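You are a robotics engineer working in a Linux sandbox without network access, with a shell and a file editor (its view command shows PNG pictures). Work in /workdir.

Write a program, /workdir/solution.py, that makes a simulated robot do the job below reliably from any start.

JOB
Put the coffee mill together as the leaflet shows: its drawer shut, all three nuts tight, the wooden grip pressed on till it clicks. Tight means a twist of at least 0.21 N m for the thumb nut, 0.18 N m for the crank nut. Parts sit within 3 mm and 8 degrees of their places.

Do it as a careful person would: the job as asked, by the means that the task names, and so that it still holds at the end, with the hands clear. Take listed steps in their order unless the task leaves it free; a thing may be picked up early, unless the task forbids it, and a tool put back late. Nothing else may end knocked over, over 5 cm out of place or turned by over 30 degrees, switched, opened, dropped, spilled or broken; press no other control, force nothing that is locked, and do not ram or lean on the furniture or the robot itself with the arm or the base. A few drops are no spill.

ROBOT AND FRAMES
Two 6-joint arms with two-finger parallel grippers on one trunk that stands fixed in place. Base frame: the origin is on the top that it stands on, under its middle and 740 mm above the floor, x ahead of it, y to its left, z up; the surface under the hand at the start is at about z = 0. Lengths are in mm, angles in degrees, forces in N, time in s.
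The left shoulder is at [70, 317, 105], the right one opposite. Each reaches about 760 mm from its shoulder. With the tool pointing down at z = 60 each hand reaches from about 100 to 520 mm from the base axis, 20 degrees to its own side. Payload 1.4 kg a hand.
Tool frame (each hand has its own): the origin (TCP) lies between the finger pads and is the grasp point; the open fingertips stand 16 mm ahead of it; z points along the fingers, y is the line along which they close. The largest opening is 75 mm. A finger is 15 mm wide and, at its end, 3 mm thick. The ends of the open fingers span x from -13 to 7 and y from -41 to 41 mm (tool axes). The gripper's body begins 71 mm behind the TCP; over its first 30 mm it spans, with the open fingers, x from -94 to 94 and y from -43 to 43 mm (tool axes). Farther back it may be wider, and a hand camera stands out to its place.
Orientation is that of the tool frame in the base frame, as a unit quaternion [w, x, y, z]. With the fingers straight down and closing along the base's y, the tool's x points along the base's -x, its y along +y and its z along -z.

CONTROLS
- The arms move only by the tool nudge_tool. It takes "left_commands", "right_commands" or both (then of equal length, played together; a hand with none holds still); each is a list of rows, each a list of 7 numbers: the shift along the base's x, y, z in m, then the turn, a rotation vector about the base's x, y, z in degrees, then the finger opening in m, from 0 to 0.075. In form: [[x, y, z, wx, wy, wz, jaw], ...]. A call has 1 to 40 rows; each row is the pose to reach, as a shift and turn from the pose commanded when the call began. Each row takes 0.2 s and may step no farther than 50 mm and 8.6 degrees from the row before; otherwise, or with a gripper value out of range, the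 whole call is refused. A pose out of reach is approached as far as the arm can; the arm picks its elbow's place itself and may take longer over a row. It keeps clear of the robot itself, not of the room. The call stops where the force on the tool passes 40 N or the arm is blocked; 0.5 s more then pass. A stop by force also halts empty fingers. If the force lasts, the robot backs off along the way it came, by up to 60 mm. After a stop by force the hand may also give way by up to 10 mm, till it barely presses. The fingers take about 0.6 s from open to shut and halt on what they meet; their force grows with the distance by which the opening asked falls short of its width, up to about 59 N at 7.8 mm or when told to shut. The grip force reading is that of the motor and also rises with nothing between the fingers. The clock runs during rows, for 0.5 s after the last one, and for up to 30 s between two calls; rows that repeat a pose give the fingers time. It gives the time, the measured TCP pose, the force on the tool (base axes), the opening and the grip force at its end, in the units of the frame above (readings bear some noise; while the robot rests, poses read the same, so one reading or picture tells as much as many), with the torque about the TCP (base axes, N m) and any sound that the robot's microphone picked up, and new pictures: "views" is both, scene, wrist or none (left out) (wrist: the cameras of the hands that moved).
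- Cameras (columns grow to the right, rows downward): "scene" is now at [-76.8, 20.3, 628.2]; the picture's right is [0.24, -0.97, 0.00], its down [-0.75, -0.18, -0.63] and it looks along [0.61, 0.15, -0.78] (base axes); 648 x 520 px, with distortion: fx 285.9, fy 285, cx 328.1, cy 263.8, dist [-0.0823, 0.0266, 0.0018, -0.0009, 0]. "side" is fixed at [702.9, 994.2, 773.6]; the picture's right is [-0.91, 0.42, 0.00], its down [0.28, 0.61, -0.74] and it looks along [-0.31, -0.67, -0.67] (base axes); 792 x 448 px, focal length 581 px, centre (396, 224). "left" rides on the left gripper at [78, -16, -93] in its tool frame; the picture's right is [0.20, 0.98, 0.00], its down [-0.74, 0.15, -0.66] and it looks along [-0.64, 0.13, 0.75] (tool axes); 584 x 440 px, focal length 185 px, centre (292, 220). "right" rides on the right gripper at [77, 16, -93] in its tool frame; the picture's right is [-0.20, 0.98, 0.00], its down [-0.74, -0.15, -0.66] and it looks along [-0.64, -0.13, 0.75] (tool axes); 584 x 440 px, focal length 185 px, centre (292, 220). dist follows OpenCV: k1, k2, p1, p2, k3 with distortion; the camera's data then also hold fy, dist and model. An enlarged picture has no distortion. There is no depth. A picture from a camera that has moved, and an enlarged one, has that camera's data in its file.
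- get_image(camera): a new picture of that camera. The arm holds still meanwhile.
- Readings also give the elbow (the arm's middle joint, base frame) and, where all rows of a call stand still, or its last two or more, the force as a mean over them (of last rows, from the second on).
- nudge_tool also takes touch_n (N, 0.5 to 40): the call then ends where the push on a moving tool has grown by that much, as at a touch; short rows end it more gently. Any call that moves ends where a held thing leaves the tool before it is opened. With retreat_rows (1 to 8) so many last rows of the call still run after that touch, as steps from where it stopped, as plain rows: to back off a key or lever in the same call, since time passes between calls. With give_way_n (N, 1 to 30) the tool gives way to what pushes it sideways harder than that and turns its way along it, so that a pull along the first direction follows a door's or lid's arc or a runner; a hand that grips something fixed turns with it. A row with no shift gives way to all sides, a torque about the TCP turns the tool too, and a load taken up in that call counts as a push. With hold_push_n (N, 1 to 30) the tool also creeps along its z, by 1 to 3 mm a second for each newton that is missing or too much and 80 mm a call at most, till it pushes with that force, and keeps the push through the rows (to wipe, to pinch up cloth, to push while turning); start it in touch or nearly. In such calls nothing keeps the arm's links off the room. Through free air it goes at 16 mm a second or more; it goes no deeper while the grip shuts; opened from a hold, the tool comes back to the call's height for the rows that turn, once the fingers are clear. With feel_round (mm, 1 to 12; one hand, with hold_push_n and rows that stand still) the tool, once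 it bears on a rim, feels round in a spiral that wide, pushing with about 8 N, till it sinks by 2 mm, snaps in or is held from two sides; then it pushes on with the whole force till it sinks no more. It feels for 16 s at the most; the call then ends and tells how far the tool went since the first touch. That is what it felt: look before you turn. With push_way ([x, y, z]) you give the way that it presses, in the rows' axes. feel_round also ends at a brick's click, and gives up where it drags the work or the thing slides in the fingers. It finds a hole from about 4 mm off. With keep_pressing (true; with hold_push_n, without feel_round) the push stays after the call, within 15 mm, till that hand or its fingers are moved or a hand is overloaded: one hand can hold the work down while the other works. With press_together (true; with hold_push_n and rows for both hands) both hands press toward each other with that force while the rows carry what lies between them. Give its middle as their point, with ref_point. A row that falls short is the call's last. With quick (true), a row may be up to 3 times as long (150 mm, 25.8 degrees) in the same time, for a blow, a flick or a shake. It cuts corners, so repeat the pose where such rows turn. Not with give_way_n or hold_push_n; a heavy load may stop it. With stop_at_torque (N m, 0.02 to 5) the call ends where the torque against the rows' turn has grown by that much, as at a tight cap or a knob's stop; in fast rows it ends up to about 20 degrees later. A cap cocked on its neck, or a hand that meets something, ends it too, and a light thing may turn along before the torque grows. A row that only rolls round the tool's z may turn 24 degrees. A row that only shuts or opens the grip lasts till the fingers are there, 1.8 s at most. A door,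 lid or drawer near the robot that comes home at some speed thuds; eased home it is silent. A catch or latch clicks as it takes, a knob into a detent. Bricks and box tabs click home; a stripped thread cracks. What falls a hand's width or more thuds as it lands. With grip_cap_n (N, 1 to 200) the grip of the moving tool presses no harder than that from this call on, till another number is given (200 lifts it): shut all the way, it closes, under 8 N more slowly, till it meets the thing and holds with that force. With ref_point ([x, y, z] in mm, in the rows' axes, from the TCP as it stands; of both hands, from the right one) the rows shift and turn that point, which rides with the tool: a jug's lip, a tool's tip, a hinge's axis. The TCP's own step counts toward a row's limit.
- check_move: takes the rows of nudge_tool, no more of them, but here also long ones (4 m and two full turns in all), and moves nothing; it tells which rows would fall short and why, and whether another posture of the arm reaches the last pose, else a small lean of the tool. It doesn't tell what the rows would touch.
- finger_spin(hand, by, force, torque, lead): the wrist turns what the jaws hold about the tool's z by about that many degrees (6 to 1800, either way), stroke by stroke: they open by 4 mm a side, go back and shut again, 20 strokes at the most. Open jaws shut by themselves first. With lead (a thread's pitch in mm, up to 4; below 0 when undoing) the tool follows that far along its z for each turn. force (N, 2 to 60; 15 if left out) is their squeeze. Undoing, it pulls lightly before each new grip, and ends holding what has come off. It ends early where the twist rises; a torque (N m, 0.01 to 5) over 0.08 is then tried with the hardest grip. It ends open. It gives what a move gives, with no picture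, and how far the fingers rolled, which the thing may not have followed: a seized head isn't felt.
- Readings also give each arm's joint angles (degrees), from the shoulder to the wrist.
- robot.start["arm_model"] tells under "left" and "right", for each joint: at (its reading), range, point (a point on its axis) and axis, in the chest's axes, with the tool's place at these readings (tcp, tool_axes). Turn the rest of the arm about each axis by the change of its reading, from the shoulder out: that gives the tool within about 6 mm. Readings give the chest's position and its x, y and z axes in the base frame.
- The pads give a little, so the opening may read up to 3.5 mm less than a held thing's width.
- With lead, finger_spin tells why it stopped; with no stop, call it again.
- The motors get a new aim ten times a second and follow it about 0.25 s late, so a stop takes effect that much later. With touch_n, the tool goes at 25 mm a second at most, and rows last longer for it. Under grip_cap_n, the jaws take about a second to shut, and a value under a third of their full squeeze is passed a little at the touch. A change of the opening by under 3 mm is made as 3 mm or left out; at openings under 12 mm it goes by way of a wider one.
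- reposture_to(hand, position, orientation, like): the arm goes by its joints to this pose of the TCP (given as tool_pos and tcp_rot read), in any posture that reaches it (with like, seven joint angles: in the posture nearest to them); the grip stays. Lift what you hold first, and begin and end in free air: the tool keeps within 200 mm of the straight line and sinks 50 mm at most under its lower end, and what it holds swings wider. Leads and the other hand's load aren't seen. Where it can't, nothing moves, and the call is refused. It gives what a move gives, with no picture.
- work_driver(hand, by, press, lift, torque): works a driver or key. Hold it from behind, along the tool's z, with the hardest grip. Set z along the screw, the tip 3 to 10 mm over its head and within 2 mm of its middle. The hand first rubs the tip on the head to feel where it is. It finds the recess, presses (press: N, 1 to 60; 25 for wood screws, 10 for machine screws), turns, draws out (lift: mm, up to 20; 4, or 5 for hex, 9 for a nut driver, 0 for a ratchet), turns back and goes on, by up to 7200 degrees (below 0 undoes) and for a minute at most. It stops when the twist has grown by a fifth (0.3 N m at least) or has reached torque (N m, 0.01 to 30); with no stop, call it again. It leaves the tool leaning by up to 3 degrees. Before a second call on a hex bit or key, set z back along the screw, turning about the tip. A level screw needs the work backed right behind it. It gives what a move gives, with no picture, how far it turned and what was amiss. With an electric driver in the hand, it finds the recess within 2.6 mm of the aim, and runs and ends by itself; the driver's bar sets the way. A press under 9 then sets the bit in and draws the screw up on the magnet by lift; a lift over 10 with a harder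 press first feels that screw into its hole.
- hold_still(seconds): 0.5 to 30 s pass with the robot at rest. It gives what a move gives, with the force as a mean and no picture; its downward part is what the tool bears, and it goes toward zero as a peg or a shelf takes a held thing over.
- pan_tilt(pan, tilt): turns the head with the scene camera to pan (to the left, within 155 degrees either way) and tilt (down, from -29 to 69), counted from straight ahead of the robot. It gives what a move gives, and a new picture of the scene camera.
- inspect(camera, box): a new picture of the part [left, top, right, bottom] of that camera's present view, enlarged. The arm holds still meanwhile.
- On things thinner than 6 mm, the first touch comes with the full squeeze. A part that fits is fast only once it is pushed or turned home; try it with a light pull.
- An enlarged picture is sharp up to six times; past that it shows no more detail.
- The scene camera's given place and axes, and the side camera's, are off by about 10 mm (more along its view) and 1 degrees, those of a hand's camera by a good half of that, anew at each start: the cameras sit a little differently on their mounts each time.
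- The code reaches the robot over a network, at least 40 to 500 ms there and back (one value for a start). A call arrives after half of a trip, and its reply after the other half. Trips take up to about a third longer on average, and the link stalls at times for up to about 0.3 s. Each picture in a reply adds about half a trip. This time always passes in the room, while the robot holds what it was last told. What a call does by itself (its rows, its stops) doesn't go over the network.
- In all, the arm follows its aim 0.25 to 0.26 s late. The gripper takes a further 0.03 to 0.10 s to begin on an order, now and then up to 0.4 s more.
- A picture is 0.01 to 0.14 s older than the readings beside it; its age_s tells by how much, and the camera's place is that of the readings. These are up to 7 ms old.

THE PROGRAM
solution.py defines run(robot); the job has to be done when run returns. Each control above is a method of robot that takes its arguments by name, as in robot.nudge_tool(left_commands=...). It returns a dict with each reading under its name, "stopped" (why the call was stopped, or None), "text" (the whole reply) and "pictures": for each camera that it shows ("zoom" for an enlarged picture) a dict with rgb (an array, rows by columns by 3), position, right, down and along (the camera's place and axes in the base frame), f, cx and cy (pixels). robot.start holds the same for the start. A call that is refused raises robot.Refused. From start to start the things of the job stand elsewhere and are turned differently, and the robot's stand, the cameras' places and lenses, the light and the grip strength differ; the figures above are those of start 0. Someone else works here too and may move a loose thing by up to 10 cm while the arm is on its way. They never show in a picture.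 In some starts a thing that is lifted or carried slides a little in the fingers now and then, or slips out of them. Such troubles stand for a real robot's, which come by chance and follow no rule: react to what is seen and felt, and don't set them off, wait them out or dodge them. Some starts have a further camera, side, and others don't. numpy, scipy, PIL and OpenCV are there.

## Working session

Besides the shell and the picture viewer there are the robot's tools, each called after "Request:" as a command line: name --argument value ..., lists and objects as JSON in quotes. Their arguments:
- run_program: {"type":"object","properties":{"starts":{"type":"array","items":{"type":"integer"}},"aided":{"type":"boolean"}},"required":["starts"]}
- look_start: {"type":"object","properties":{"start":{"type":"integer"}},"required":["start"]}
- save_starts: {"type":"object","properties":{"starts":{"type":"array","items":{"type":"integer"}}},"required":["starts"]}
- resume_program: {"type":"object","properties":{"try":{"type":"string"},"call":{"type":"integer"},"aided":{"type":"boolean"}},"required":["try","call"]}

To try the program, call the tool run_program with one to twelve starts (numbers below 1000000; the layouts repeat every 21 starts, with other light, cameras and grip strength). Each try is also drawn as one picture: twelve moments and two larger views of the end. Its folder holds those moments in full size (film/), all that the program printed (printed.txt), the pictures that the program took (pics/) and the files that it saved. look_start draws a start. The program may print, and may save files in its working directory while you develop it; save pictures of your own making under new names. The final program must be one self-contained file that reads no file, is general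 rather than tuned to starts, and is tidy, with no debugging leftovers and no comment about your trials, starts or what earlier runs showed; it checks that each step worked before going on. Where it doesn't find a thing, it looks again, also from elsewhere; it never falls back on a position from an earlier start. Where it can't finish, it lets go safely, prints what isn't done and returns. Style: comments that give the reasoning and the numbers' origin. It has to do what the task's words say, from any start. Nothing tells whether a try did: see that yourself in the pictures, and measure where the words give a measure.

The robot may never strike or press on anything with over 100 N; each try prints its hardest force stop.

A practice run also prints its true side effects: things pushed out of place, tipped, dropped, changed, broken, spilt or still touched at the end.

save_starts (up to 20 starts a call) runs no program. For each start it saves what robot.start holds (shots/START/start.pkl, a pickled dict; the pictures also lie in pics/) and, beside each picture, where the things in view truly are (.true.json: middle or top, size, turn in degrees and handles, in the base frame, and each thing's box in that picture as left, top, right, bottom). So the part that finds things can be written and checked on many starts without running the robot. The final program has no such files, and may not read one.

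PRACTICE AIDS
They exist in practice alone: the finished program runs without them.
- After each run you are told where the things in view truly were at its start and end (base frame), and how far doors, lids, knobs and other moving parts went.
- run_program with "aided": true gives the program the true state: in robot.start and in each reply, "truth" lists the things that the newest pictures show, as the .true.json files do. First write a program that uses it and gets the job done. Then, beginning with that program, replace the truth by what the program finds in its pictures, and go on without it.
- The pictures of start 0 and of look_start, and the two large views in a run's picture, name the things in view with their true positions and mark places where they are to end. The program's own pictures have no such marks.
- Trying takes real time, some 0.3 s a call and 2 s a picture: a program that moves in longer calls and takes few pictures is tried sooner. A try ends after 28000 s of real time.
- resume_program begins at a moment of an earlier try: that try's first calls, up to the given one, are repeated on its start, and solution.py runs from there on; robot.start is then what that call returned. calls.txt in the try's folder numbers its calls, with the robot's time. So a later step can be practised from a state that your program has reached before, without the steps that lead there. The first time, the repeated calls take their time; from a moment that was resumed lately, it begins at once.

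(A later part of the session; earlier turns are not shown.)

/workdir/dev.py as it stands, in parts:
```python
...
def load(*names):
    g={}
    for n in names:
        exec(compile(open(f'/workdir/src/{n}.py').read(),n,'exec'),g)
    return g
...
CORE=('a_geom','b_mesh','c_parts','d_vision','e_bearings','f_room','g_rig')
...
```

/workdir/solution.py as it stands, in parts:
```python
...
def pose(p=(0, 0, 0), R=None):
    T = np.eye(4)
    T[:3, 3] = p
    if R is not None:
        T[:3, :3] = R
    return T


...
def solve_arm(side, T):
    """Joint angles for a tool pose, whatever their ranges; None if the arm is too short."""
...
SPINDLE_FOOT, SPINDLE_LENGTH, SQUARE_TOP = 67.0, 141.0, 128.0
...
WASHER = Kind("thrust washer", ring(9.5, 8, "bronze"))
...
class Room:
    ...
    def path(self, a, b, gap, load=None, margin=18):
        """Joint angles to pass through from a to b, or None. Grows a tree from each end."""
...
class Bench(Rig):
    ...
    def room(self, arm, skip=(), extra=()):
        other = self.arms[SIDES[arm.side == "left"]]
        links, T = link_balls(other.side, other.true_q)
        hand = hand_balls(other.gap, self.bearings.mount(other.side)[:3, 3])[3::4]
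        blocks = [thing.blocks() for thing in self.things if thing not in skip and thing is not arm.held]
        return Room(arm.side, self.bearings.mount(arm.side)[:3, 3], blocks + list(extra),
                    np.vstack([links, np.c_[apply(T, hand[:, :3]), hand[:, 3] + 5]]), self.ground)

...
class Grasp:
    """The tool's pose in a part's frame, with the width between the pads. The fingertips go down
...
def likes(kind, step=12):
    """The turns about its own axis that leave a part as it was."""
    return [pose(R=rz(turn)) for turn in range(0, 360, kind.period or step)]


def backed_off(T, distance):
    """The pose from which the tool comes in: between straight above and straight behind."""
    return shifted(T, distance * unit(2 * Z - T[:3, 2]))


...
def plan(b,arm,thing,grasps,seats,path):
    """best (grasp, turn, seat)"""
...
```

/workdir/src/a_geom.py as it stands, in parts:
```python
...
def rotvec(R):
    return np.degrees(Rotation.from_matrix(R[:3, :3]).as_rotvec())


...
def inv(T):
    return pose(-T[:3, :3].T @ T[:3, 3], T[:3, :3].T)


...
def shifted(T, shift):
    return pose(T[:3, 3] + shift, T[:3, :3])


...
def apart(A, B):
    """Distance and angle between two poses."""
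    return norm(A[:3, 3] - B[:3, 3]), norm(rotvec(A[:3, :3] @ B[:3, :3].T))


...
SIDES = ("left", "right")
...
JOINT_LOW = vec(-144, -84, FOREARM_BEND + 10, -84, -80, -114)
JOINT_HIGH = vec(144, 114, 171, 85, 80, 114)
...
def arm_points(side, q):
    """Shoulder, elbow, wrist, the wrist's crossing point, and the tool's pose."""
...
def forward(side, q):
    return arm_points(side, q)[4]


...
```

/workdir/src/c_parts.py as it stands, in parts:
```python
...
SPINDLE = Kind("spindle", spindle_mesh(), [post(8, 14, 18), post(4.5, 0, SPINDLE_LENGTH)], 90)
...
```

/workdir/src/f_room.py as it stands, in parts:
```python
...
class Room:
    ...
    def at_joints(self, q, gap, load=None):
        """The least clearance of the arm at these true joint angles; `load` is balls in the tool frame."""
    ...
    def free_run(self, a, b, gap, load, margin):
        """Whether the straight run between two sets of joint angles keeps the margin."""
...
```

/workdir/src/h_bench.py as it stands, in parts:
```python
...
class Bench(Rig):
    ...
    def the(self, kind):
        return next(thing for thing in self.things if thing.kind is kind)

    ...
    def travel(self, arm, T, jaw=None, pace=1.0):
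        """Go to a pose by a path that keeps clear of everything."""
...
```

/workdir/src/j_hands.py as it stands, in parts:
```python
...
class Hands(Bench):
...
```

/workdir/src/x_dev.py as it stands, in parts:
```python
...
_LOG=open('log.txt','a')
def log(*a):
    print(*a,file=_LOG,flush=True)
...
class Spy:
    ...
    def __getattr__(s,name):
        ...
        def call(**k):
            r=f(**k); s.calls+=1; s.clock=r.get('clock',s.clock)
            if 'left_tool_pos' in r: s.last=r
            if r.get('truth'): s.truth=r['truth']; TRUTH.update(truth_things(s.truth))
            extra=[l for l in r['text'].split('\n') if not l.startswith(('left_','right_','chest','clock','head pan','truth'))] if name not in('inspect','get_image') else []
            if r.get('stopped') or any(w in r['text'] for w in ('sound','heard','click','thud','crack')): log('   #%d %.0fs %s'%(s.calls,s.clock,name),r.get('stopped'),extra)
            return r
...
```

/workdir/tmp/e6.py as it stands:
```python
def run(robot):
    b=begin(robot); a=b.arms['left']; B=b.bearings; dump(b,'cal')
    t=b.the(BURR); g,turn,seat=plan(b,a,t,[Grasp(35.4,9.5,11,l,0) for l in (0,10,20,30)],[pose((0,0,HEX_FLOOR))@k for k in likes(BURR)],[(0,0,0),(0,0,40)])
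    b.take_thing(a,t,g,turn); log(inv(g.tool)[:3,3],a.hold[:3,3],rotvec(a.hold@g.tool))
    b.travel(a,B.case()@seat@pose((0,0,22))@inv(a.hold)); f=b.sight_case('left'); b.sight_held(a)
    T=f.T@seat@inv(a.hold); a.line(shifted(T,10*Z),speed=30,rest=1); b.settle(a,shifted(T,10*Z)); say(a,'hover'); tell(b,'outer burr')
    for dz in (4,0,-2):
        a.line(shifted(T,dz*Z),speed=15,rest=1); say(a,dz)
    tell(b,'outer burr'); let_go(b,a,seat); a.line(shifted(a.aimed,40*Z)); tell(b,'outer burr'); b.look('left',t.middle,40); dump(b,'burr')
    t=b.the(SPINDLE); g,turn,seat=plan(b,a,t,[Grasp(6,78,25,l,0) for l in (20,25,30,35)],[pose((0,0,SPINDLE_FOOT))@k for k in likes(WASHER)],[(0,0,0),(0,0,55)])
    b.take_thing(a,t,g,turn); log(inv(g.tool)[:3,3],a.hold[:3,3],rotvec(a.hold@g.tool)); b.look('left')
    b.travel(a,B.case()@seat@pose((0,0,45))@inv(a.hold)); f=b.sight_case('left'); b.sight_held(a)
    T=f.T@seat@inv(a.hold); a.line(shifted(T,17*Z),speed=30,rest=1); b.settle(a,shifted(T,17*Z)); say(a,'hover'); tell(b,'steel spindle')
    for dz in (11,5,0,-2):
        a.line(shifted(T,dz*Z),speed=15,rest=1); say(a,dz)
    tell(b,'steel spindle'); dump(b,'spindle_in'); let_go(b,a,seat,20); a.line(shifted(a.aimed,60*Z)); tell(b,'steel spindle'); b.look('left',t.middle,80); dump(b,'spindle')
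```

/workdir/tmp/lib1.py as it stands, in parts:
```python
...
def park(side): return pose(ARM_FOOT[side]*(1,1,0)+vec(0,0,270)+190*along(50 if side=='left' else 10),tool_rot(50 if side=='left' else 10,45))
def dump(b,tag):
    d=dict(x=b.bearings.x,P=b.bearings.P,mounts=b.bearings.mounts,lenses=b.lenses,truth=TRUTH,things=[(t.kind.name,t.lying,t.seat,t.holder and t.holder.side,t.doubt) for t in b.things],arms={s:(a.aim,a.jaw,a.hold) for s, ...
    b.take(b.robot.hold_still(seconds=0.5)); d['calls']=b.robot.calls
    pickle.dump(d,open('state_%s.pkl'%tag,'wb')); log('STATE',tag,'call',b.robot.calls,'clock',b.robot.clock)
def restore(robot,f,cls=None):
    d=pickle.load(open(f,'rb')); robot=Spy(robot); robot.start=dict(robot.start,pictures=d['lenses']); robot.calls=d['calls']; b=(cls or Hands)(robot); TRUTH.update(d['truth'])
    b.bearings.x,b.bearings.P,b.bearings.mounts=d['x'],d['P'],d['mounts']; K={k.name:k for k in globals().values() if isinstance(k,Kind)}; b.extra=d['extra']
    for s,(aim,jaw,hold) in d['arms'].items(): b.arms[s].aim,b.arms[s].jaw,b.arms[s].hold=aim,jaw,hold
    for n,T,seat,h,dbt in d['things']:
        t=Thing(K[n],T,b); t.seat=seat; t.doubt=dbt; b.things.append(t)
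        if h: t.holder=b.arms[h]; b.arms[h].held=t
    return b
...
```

View /workdir/runs/009_start13/film.png

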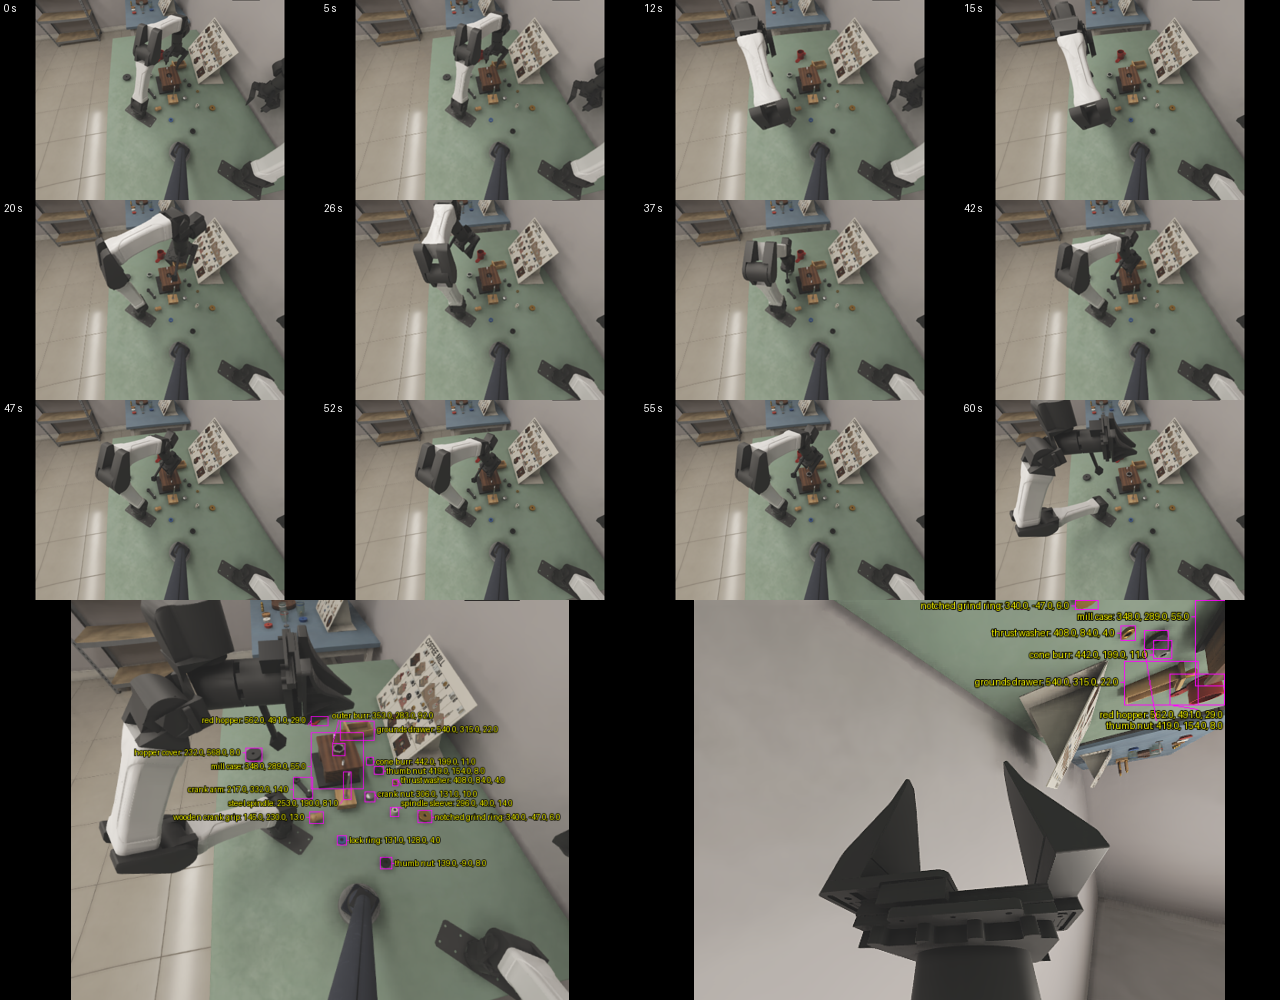

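```bash
cd /workdir && python3 - <<'E'
s=open('src/x_dev.py').read()
s=s.replace("            if r.get('stopped') or any","            print('#%d %.1f %s'%(s.calls,s.clock,name),[len(v) if isinstance(v,list) else v for v in k.values()],[l[:400] for l in extra],file=_CALLS,flush=True)\n            if r.get('stopped') or any").replace("def log(*a):","_CALLS=open('replies.txt','a')\ndef log(*a):")
open('src/x_dev.py','w').write(s)
s=open('tmp/e6.py').read()
a=s.index("    t=b.the(SPINDLE)")
open('tmp/e7.py','w').write("def run(robot):\n    b=restore(robot,'/workdir/runs/009_start13/state_burr.pkl'); a=b.arms['left']; B=b.bearings\n"+s[a:])
E
./mk tmp/lib1.py tmp/e7.py
```

```text
(no output)
```

Request:
resume_program --try "009_start13" --call 47 --aided true

```text
start 13: the program crashed; ended at 60 s after 2 calls; force stops 0; side effects: none; picture: runs/010_start13/film.png
truly, at the start (base frame, mm): mill case middle [348.0, 288.0, 55.0], turned -135.0 degrees; grounds drawer middle [540.0, 315.0, 22.0], turned -132.0 degrees; outer burr middle [339.0, 437.0, 11.0], turned -32.0 degrees; steel spindle middle [253.0, 190.0, 81.0], turned -139.0 degrees; thrust washer middle [408.0, 84.0, 4.0], turned -47.0 degrees; cone burr middle [442.0, 199.0, 11.0], turned 55.0 degrees; spindle sleeve middle [296.0, 40.0, 14.0], turned -130.0 degrees; red hopper middle [562.0, 491.0, 29.0], turned 4.0 degrees; hopper cover middle [232.0, 568.0, 8.0], turned 107.0 degrees; notched grind ring middle [340.0, -47.0, 6.0], turned 134.0 degrees; lock ring middle [131.0, 128.0, 4.0], turned 63.0 degrees; crank arm middle [217.0, 332.0, 14.0], turned -108.0 degrees; thumb nut middle [139.0, -9.0, 8.0], turned -131.0 degrees; thumb nut middle [419.0, 154.0, 8.0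], turned 62.0 degrees; crank nut middle [306.0, 131.0, 10.0], turned -130.0 degrees; wooden crank grip middle [145.0, 230.0, 13.0], turned -35.0 degrees
truly, at the end (base frame, mm): mill case middle [348.0, 289.0, 55.0], turned -135.0 degrees; grounds drawer middle [540.0, 315.0, 22.0], turned -132.0 degrees; outer burr middle [353.0, 283.0, 92.0], turned -75.0 degrees; steel spindle middle [253.0, 190.0, 81.0], turned -139.0 degrees; thrust washer middle [408.0, 84.0, 4.0], turned -47.0 degrees; cone burr middle [442.0, 199.0, 11.0], turned 55.0 degrees; spindle sleeve middle [296.0, 40.0, 14.0], turned -130.0 degrees; red hopper middle [562.0, 491.0, 29.0], turned 4.0 degrees; hopper cover middle [232.0, 568.0, 8.0], turned 107.0 degrees; notched grind ring middle [340.0, -47.0, 6.0], turned 134.0 degrees; lock ring middle [131.0, 128.0, 4.0], turned 63.0 degrees; crank arm middle [217.0, 332.0, 14.0], turned -108.0 degrees; thumb nut middle [139.0, -9.0, 8.0], turned -131.0 degrees; thumb nut middle [419.0, 154.0, 8.0], turned 62.0 degrees; crank nut middle [306.0, 131.0, 10.0], turned -130.0 degrees; wooden crank grip middle [145.0, 230.0, 13.0], turned -35.0 degrees
Traceback (most recent call last):
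  File "solution.py", line 1438, in run
    b.take_thing(a,t,g,turn); log(inv(g.tool)[:3,3],a.hold[:3,3],rotvec(a.hold@g.tool)); b.look('left')
    ~~~~~~~~~~~~^^^^^^^^^^^^
  File "solution.py", line 1299, in take_thing
    raise Trouble(f"the {thing.kind.name} isn't where it was")
<run_path>.Trouble: the spindle isn't where it was
```

```bash
cd /workdir && cat runs/010_start13/replies.txt; cat > tmp/t.py <<'E'
from dev import *
import os; os.chdir('/workdir/tmp')
g={}; exec(open('/workdir/solution.py').read(),g); globals().update(g)
d=pickle.load(open('/workdir/runs/009_start13/state_burr.pkl','rb'))
class R:
    Refused=Exception
    start=pickle.load(open('/workdir/shots/13/start.pkl','rb'))
b=restore(R(),'/workdir/runs/009_start13/state_burr.pkl'); a=b.arms['left']; a.q=solve_arm('left',a.aim); b.arms['right'].q=solve_arm('right',b.arms['right'].aim)
t=b.the(SPINDLE); g,turn,seat=plan(b,a,t,[Grasp(6,78,25,l,0) for l in (20,25,30,35)],[pose((0,0,SPINDLE_FOOT))@k for k in likes(WASHER)],[(0,0,0),(0,0,55)])
T=backed_off(t.T@turn@g.tool,40); print(T, solve_arm('left',T)); print(np.array(b.room(a).path(a.true_q,solve_arm('left',T),50)))
E
./py tmp/t.py
```

```text
#48 59.6 nudge_tool [26] ["left hand out of reach, approached as far as the arm can: row 12 (row 12: the arm can't take that pose from this posture; short by 29.0 mm and 6.0 degrees)", "left joints allow a turn about the tool's z of: [0.0, 0.0]"]
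#49 59.6 inspect ['left', 4] []
[[ -0.57   0.75   0.33 245.07]
 [  0.65   0.66  -0.38 199.13]
 [ -0.5    0.    -0.87 143.41]
 [  0.     0.     0.     1.  ]] [-23.27 -30.38 124.48  58.42  12.54  22.65]
[[ -1.12 -13.64 113.99  50.83   7.04  11.69]
 [-30.64 -67.97  99.93  46.84  27.75  19.84]
 [-23.27 -30.38 124.48  58.42  12.54  22.65]]
```

```bash
cd /workdir && cat > tmp/e8.py <<'E'
def run(robot):
    r0=robot; robot=Spy(robot); b=Hands(robot); rng=np.random.default_rng(int(abs(robot.start['head pan, tilt'][0])*10)); out=[]
    for side in SIDES: b.travel(b.arms[side],shifted(b.arms[side].T,10*Z)); b.travel(b.arms[side],park(side))
    for side in SIDES:
        a=b.arms[side]; room=b.room(a); q0=solve_arm(side,a.aim); n=0
        while n<130:
            q=rng.uniform(JOINT_LOW,JOINT_HIGH)
            if room.at_joints(q,75)<5 or not room.free_run(q0,q,75,None,3): continue
            Q=[q0+(q-q0)*s for s in np.linspace(0,1,21)[1:]]; P=[forward(side,x) for x in Q]
            if apart(P[-1],a.aim)[1]>170: continue
            rows=[[float(v) for v in (*(A[:3,3]-a.aim[:3,3])/1000,*rotvec(A@inv(a.aim)),0.075)] for A in P]
            try: r=r0.check_move(**{side+'_commands':rows})
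            except robot.Refused as e: continue
            out.append((side,np.array(Q),r['text'])); n+=1
    pickle.dump(out,open('probe.pkl','wb')); print(robot.start['arm_model']['left'] and [j['range'] for j in robot.start['arm_model']['left']['joints']])
E
./mk tmp/lib1.py tmp/e8.py
```

```text
(no output)
```

Request:
run_program --starts '[13]' --aided true

```text
start 13: the program crashed; ended at 49 s after 264 calls; force stops 0; side effects: none; picture: runs/011_start13/film.png
truly, at the start (base frame, mm): mill case middle [348.0, 288.0, 55.0], turned -135.0 degrees; grounds drawer middle [540.0, 315.0, 22.0], turned -132.0 degrees; outer burr middle [339.0, 437.0, 11.0], turned -32.0 degrees; steel spindle middle [253.0, 190.0, 81.0], turned -139.0 degrees; thrust washer middle [408.0, 84.0, 4.0], turned -47.0 degrees; cone burr middle [442.0, 199.0, 11.0], turned 55.0 degrees; spindle sleeve middle [296.0, 40.0, 14.0], turned -130.0 degrees; red hopper middle [562.0, 491.0, 29.0], turned 4.0 degrees; hopper cover middle [232.0, 568.0, 8.0], turned 107.0 degrees; notched grind ring middle [340.0, -47.0, 6.0], turned 134.0 degrees; lock ring middle [131.0, 128.0, 4.0], turned 63.0 degrees; crank arm middle [217.0, 332.0, 14.0], turned -108.0 degrees; thumb nut middle [139.0, -9.0, 8.0], turned -131.0 degrees; thumb nut middle [419.0, 154.0, 8.0], turned 62.0 degrees; crank nut middle [306.0, 131.0, 10.0], turned -130.0 degrees; wooden crank grip middle [145.0, 230.0, 13.0], turned -35.0 degrees
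truly, at the end (base frame, mm): mill case middle [348.0, 288.0, 55.0], turned -135.0 degrees; grounds drawer middle [540.0, 315.0, 22.0], turned -132.0 degrees; outer burr middle [339.0, 437.0, 11.0], turned -32.0 degrees; steel spindle middle [253.0, 190.0, 81.0], turned -139.0 degrees; thrust washer middle [408.0, 84.0, 4.0], turned -47.0 degrees; cone burr middle [442.0, 199.0, 11.0], turned 55.0 degrees; spindle sleeve middle [296.0, 40.0, 14.0], turned -130.0 degrees; red hopper middle [562.0, 491.0, 29.0], turned 4.0 degrees; hopper cover middle [232.0, 568.0, 8.0], turned 107.0 degrees; notched grind ring middle [340.0, -47.0, 6.0], turned 134.0 degrees; lock ring middle [131.0, 128.0, 4.0], turned 63.0 degrees; crank arm middle [217.0, 332.0, 14.0], turned -108.0 degrees; thumb nut middle [139.0, -9.0, 8.0], turned -131.0 degrees; thumb nut middle [419.0, 154.0, 8.0], turned 62.0 degrees; crank nut middle [306.0, 131.0, 10.0], turned -130.0 degrees; wooden crank grip middle [145.0, 230.0, 13.0], turned -35.0 degrees
Traceback (most recent call last):
  File "solution.py", line 1449, in run
    pickle.dump(out,open('probe.pkl','wb')); print(robot.start['arm_model']['left'] and [j['range'] for j in robot.start['arm_model']['left']['joints']])
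                                                                                                             ~~~~~~~~~~~~~~~~~~~~~~~~~~~~~~~~^^^^^^^^^^
KeyError: 'joints'
```

```bash
cd /workdir && cat > tmp/t.py <<'E'
from dev import *
import re,collections
g=load(*CORE); globals().update(g)
D=pickle.load(open('runs/011_start13/probe.pkl','rb')); print(collections.Counter(re.sub(r'[-\d.]+','N',d[2])[:260] for d in D).most_common(12))
ok=[]
for side,Q,t in D:
    m=re.search(r'rows? (\d+)',t)
    k=int(m.group(1))-1 if m and 'short' in t else 20
    ok+=list(Q[:k])
    if k<20:
        s,e,w,c,T=arm_points(side,Q[k]); print(side[0],k,np.round(Q[k]),'elb',np.round(e),'tcp',np.round(T[:3,3]),re.findall(r'\(row \d+: ([^;)]*)',t)[:1])
ok=np.array(ok); print(ok.min(0),ok.max(0))
E
./py tmp/t.py | cut -c1-1800 | head -50
```

```text
[('every row is in reach', 224), ('right hand would fall short: row N (row N: the arm is stretched; short by N mm and N degrees; another posture of the arm reaches the last pose)', 10), ('left hand would fall short: row N (row N: the arm is stretched; short by N mm and N degrees; another posture of the arm reaches the last pose)', 7), ("right hand would fall short: row N (row N: the arm can't take that pose from this posture; short by N mm and N degrees; another posture of the arm reaches the last pose)", 5), ("left hand would fall short: row N (row N: the arm can't take that pose from this posture; short by N mm and N degrees; another posture of the arm reaches the last pose)", 4), ('right hand would fall short: row N (row N: joint N at its end (N is at the shoulder); short by N mm and N degrees; another posture of the arm reaches the last pose)', 3), ("left hand would fall short: row N, N, N, N, N, N (row N: the arm can't take that pose from this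 posture; short by N mm and N degrees; another posture of the arm reaches the last pose)", 1), ("left hand would fall short: row N (row N: the arm would meet the robot's body; short by N mm and N degrees; another posture of the arm reaches the last pose)", 1), ('left hand would fall short: row N (row N: joint N at its end (N is at the shoulder); short by N mm and N degrees; another posture of the arm reaches the last pose)', 1), ("left hand would fall short: row N, N (row N: the arm can't take that pose from this posture; short by N mm and N degrees; another posture of the arm reaches the last pose)", 1), ("left hand would fall short: row N, N, N (row N: the arm would meet the robot's body; short by N mm and N degrees; no clear posture reaches the last pose from here)", 1), ("right hand would fall short: row N, N, N, N, N (row
l 14 [-84. -65. 123. -24.  34.  -8.] elb [ 37. 519. 216.] tcp [-26. 183. 547.] ["the arm can't take that pose from this posture"]
l 18 [ 49. -56.  92. -43.  61.  71.] elb [-71. 151. 254.] tcp [ 84. 138. 678.] ["the arm would meet the robot's body"]
l 14 [-71. -49.  76. -28.  25. -19.] elb [  0. 468. 279.] tcp [-45. 346. 743.] ['the arm is stretched']
l 17 [110. -33.  38. -39.  43.  54.] elb [102. 184. 327.] tcp [230.  86. 774.] ['the arm is stretched']
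l 14 [-51. -49.  73. -12.  56. -24.] elb [-53. 439. 279.] tcp [-92. 253. 666.] ['the arm is stretched']
l 16 [-106.  -66.  101.   50.   58.  -65.] elb [120. 514. 211.] tcp [-95. 346. 441.] ['joint 4 at its end (1 is at the shoulder']
l 14 [-85. -63.  47. -20. -53. -62.] elb [ 43. 514. 226.] tcp [133. 752. 622.] ['the arm is stretched']
l 5 [ 43. -48.  80.  65. -12.  -9.] elb [-69. 178. 281.] tcp [138. 410. 451.] ["the arm can't take that pose from this posture"]
l 13 [-70. -70.  92. -27.   8. -56.] elb [-18. 513. 197.] tcp [-59. 448. 681.] ["the arm can't take that pose from this posture"]
l 9 [ 96. -48.  92.  -1.  29. -27.] elb [ 78. 123. 280.] tcp [145. 426. 629.] ["the arm can't take that pose from this posture"]
l 15 [-11. -67.  62. -30.   6. -29.] elb [-158.  342.  210.] tcp [-342.  337.  667.] ['the arm is stretched']
l 15 [-84. -33.  49.  65.  15.  81.] elb [ 47. 424. 326.] tcp [ 72. 174. 612.] ["the arm can't take that pose from this posture"]
l 17 [-19. -50.  41. -56.  -7.  23.] elb [-113.  359.  274.] tcp [-381.  492.  642.] ['the arm is stretched']
l 10 [-28. -54.  94.  46.  36.  -8.] elb [-110.  391.  260.] tcp [122. 150. 459.] ["the arm can't take that pose from this posture"]
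l 15 [ 37. -23.  40. -52.  49.  36.] elb [ -6. 249. 348.] tcp [ -1. 116. 785.] ["the arm would meet the robot's body"]
l 18 [  0. -38.  55. -47.  -2. -74.] elb [-83. 299. 312.] tcp [-180.  262.  779.] ['the arm is stretched']
r 15 [-48. -59.  50.  -2.   5. -70.] elb [ -76. -146.  242.] tcp [-202.  -89.  710.] ["the arm would meet the robot's body"]
r 18 [106. -21.  58. -38.  16.  86.] elb [  81. -373.  351.] tcp [  59. -281.  830.] ["the arm can't take that pose from this posture"]
r 18 [-120.  -47.  138.  -34.   41.   39.] elb [ 145. -151.  287.] tcp [-154. -495.  430.] ['joint 1 at its end (1 is at the shoulder']
r 16 [ 83. -29.  52. -35.  62.  75.] elb [  46. -408.  335.] tcp [ 173. -413.  772.] ['the arm is stretched']
r 15 [-85. -40. 117.  30.  53.  90.] elb [  46. -150.  306.] tcp [ -20. -583.  364.] ['joint 4 at its end (1 is at the shoulder']
r 17 [ 61. -63. 121. -54.  58.  91.] elb [ -44. -487.  227.] tcp [ 152. -377.  605.] ["the arm can't take that pose from this posture"]
r 17 [  8. -71.  54. -39.  -5.  80.] elb [-167. -331.  193.] tcp [-491. -316.  549.] ['the arm is stretched']
r 16 [ 13. -34.  36. -48.  -6. -70.] elb [ -64. -328.  324.] tcp [-269. -397.  753.] ['the arm is stretched']
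r 15 [ 38. -72.  84. -39.  61.  55.] elb [-123. -441.  189.] tcp [-100. -584.  619.] ['the arm is stretched']
r 18 [-94. -18. 112. -32.  58.  43.] elb [  64. -240.  357.] tcp [ -89. -662.  455.] ["the arm can't take that pose from this posture"]
r 17 [-124.   24.   63.   11.   42.   27.] elb [ -10. -405.  346.] tcp [-338. -722.  349.] ['the arm is stretched']
r 6 [ 50. -47.  83.  71.  26.  31.] elb [ -52. -433.  285.] tcp [ 186. -232.  413.] ["the arm can't take that pose from this posture"]
r 18 [-125.   24.   62.  -35.   48.  -27.] elb [ -13. -403.  347.] tcp [-354. -647.  503.] ['the arm is stretched']
r 16 [-103.   13.   64.   42.   52.   57.] elb [  42. -378.  362.] tcp [-153. -736.  356.] ["the arm can't take that pose from this posture"]
r 16 [-21. -52.  46. -28.   5. -79.] elb [-116. -233.  267.] tcp [-330. -214.  707.] ['the arm is stretched']
r 14 [ 91. -55.  54. -15.  14.  74.] elb [  63. -496.  257.] tcp [  62. -615.  740.] ['the arm is stretched']
r 14 [-96. -31.  57.  39.  41.  80.] elb [  71. -186.  332.] tcp [ -31. -443.  666.] ['joint 1 at its end (1 is at the shoulder']
r 15 [ 57. -53.  59. -25.   9.  83.] elb [ -43. -459.  265.] tcp [-115. -539.  750.] ['the arm is stretched']
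r 18 [-75. -54. 121. -14.  58.  82.] elb [  10. -112.  259.] tcp [ -12. -491.  528.] ['joint 1 at its end (1 is at the shoulder']
r 16 [ 60. -51.  76. -51. -51. -45.] elb [ -31. -461.  272.] tcp [-130. -414.  716.] ['the arm is stretched']
[-143.4   -83.81   24.08  -83.4   -79.29 -113.41] [134.94  71.22 170.06  83.17  79.68 113.87]
```

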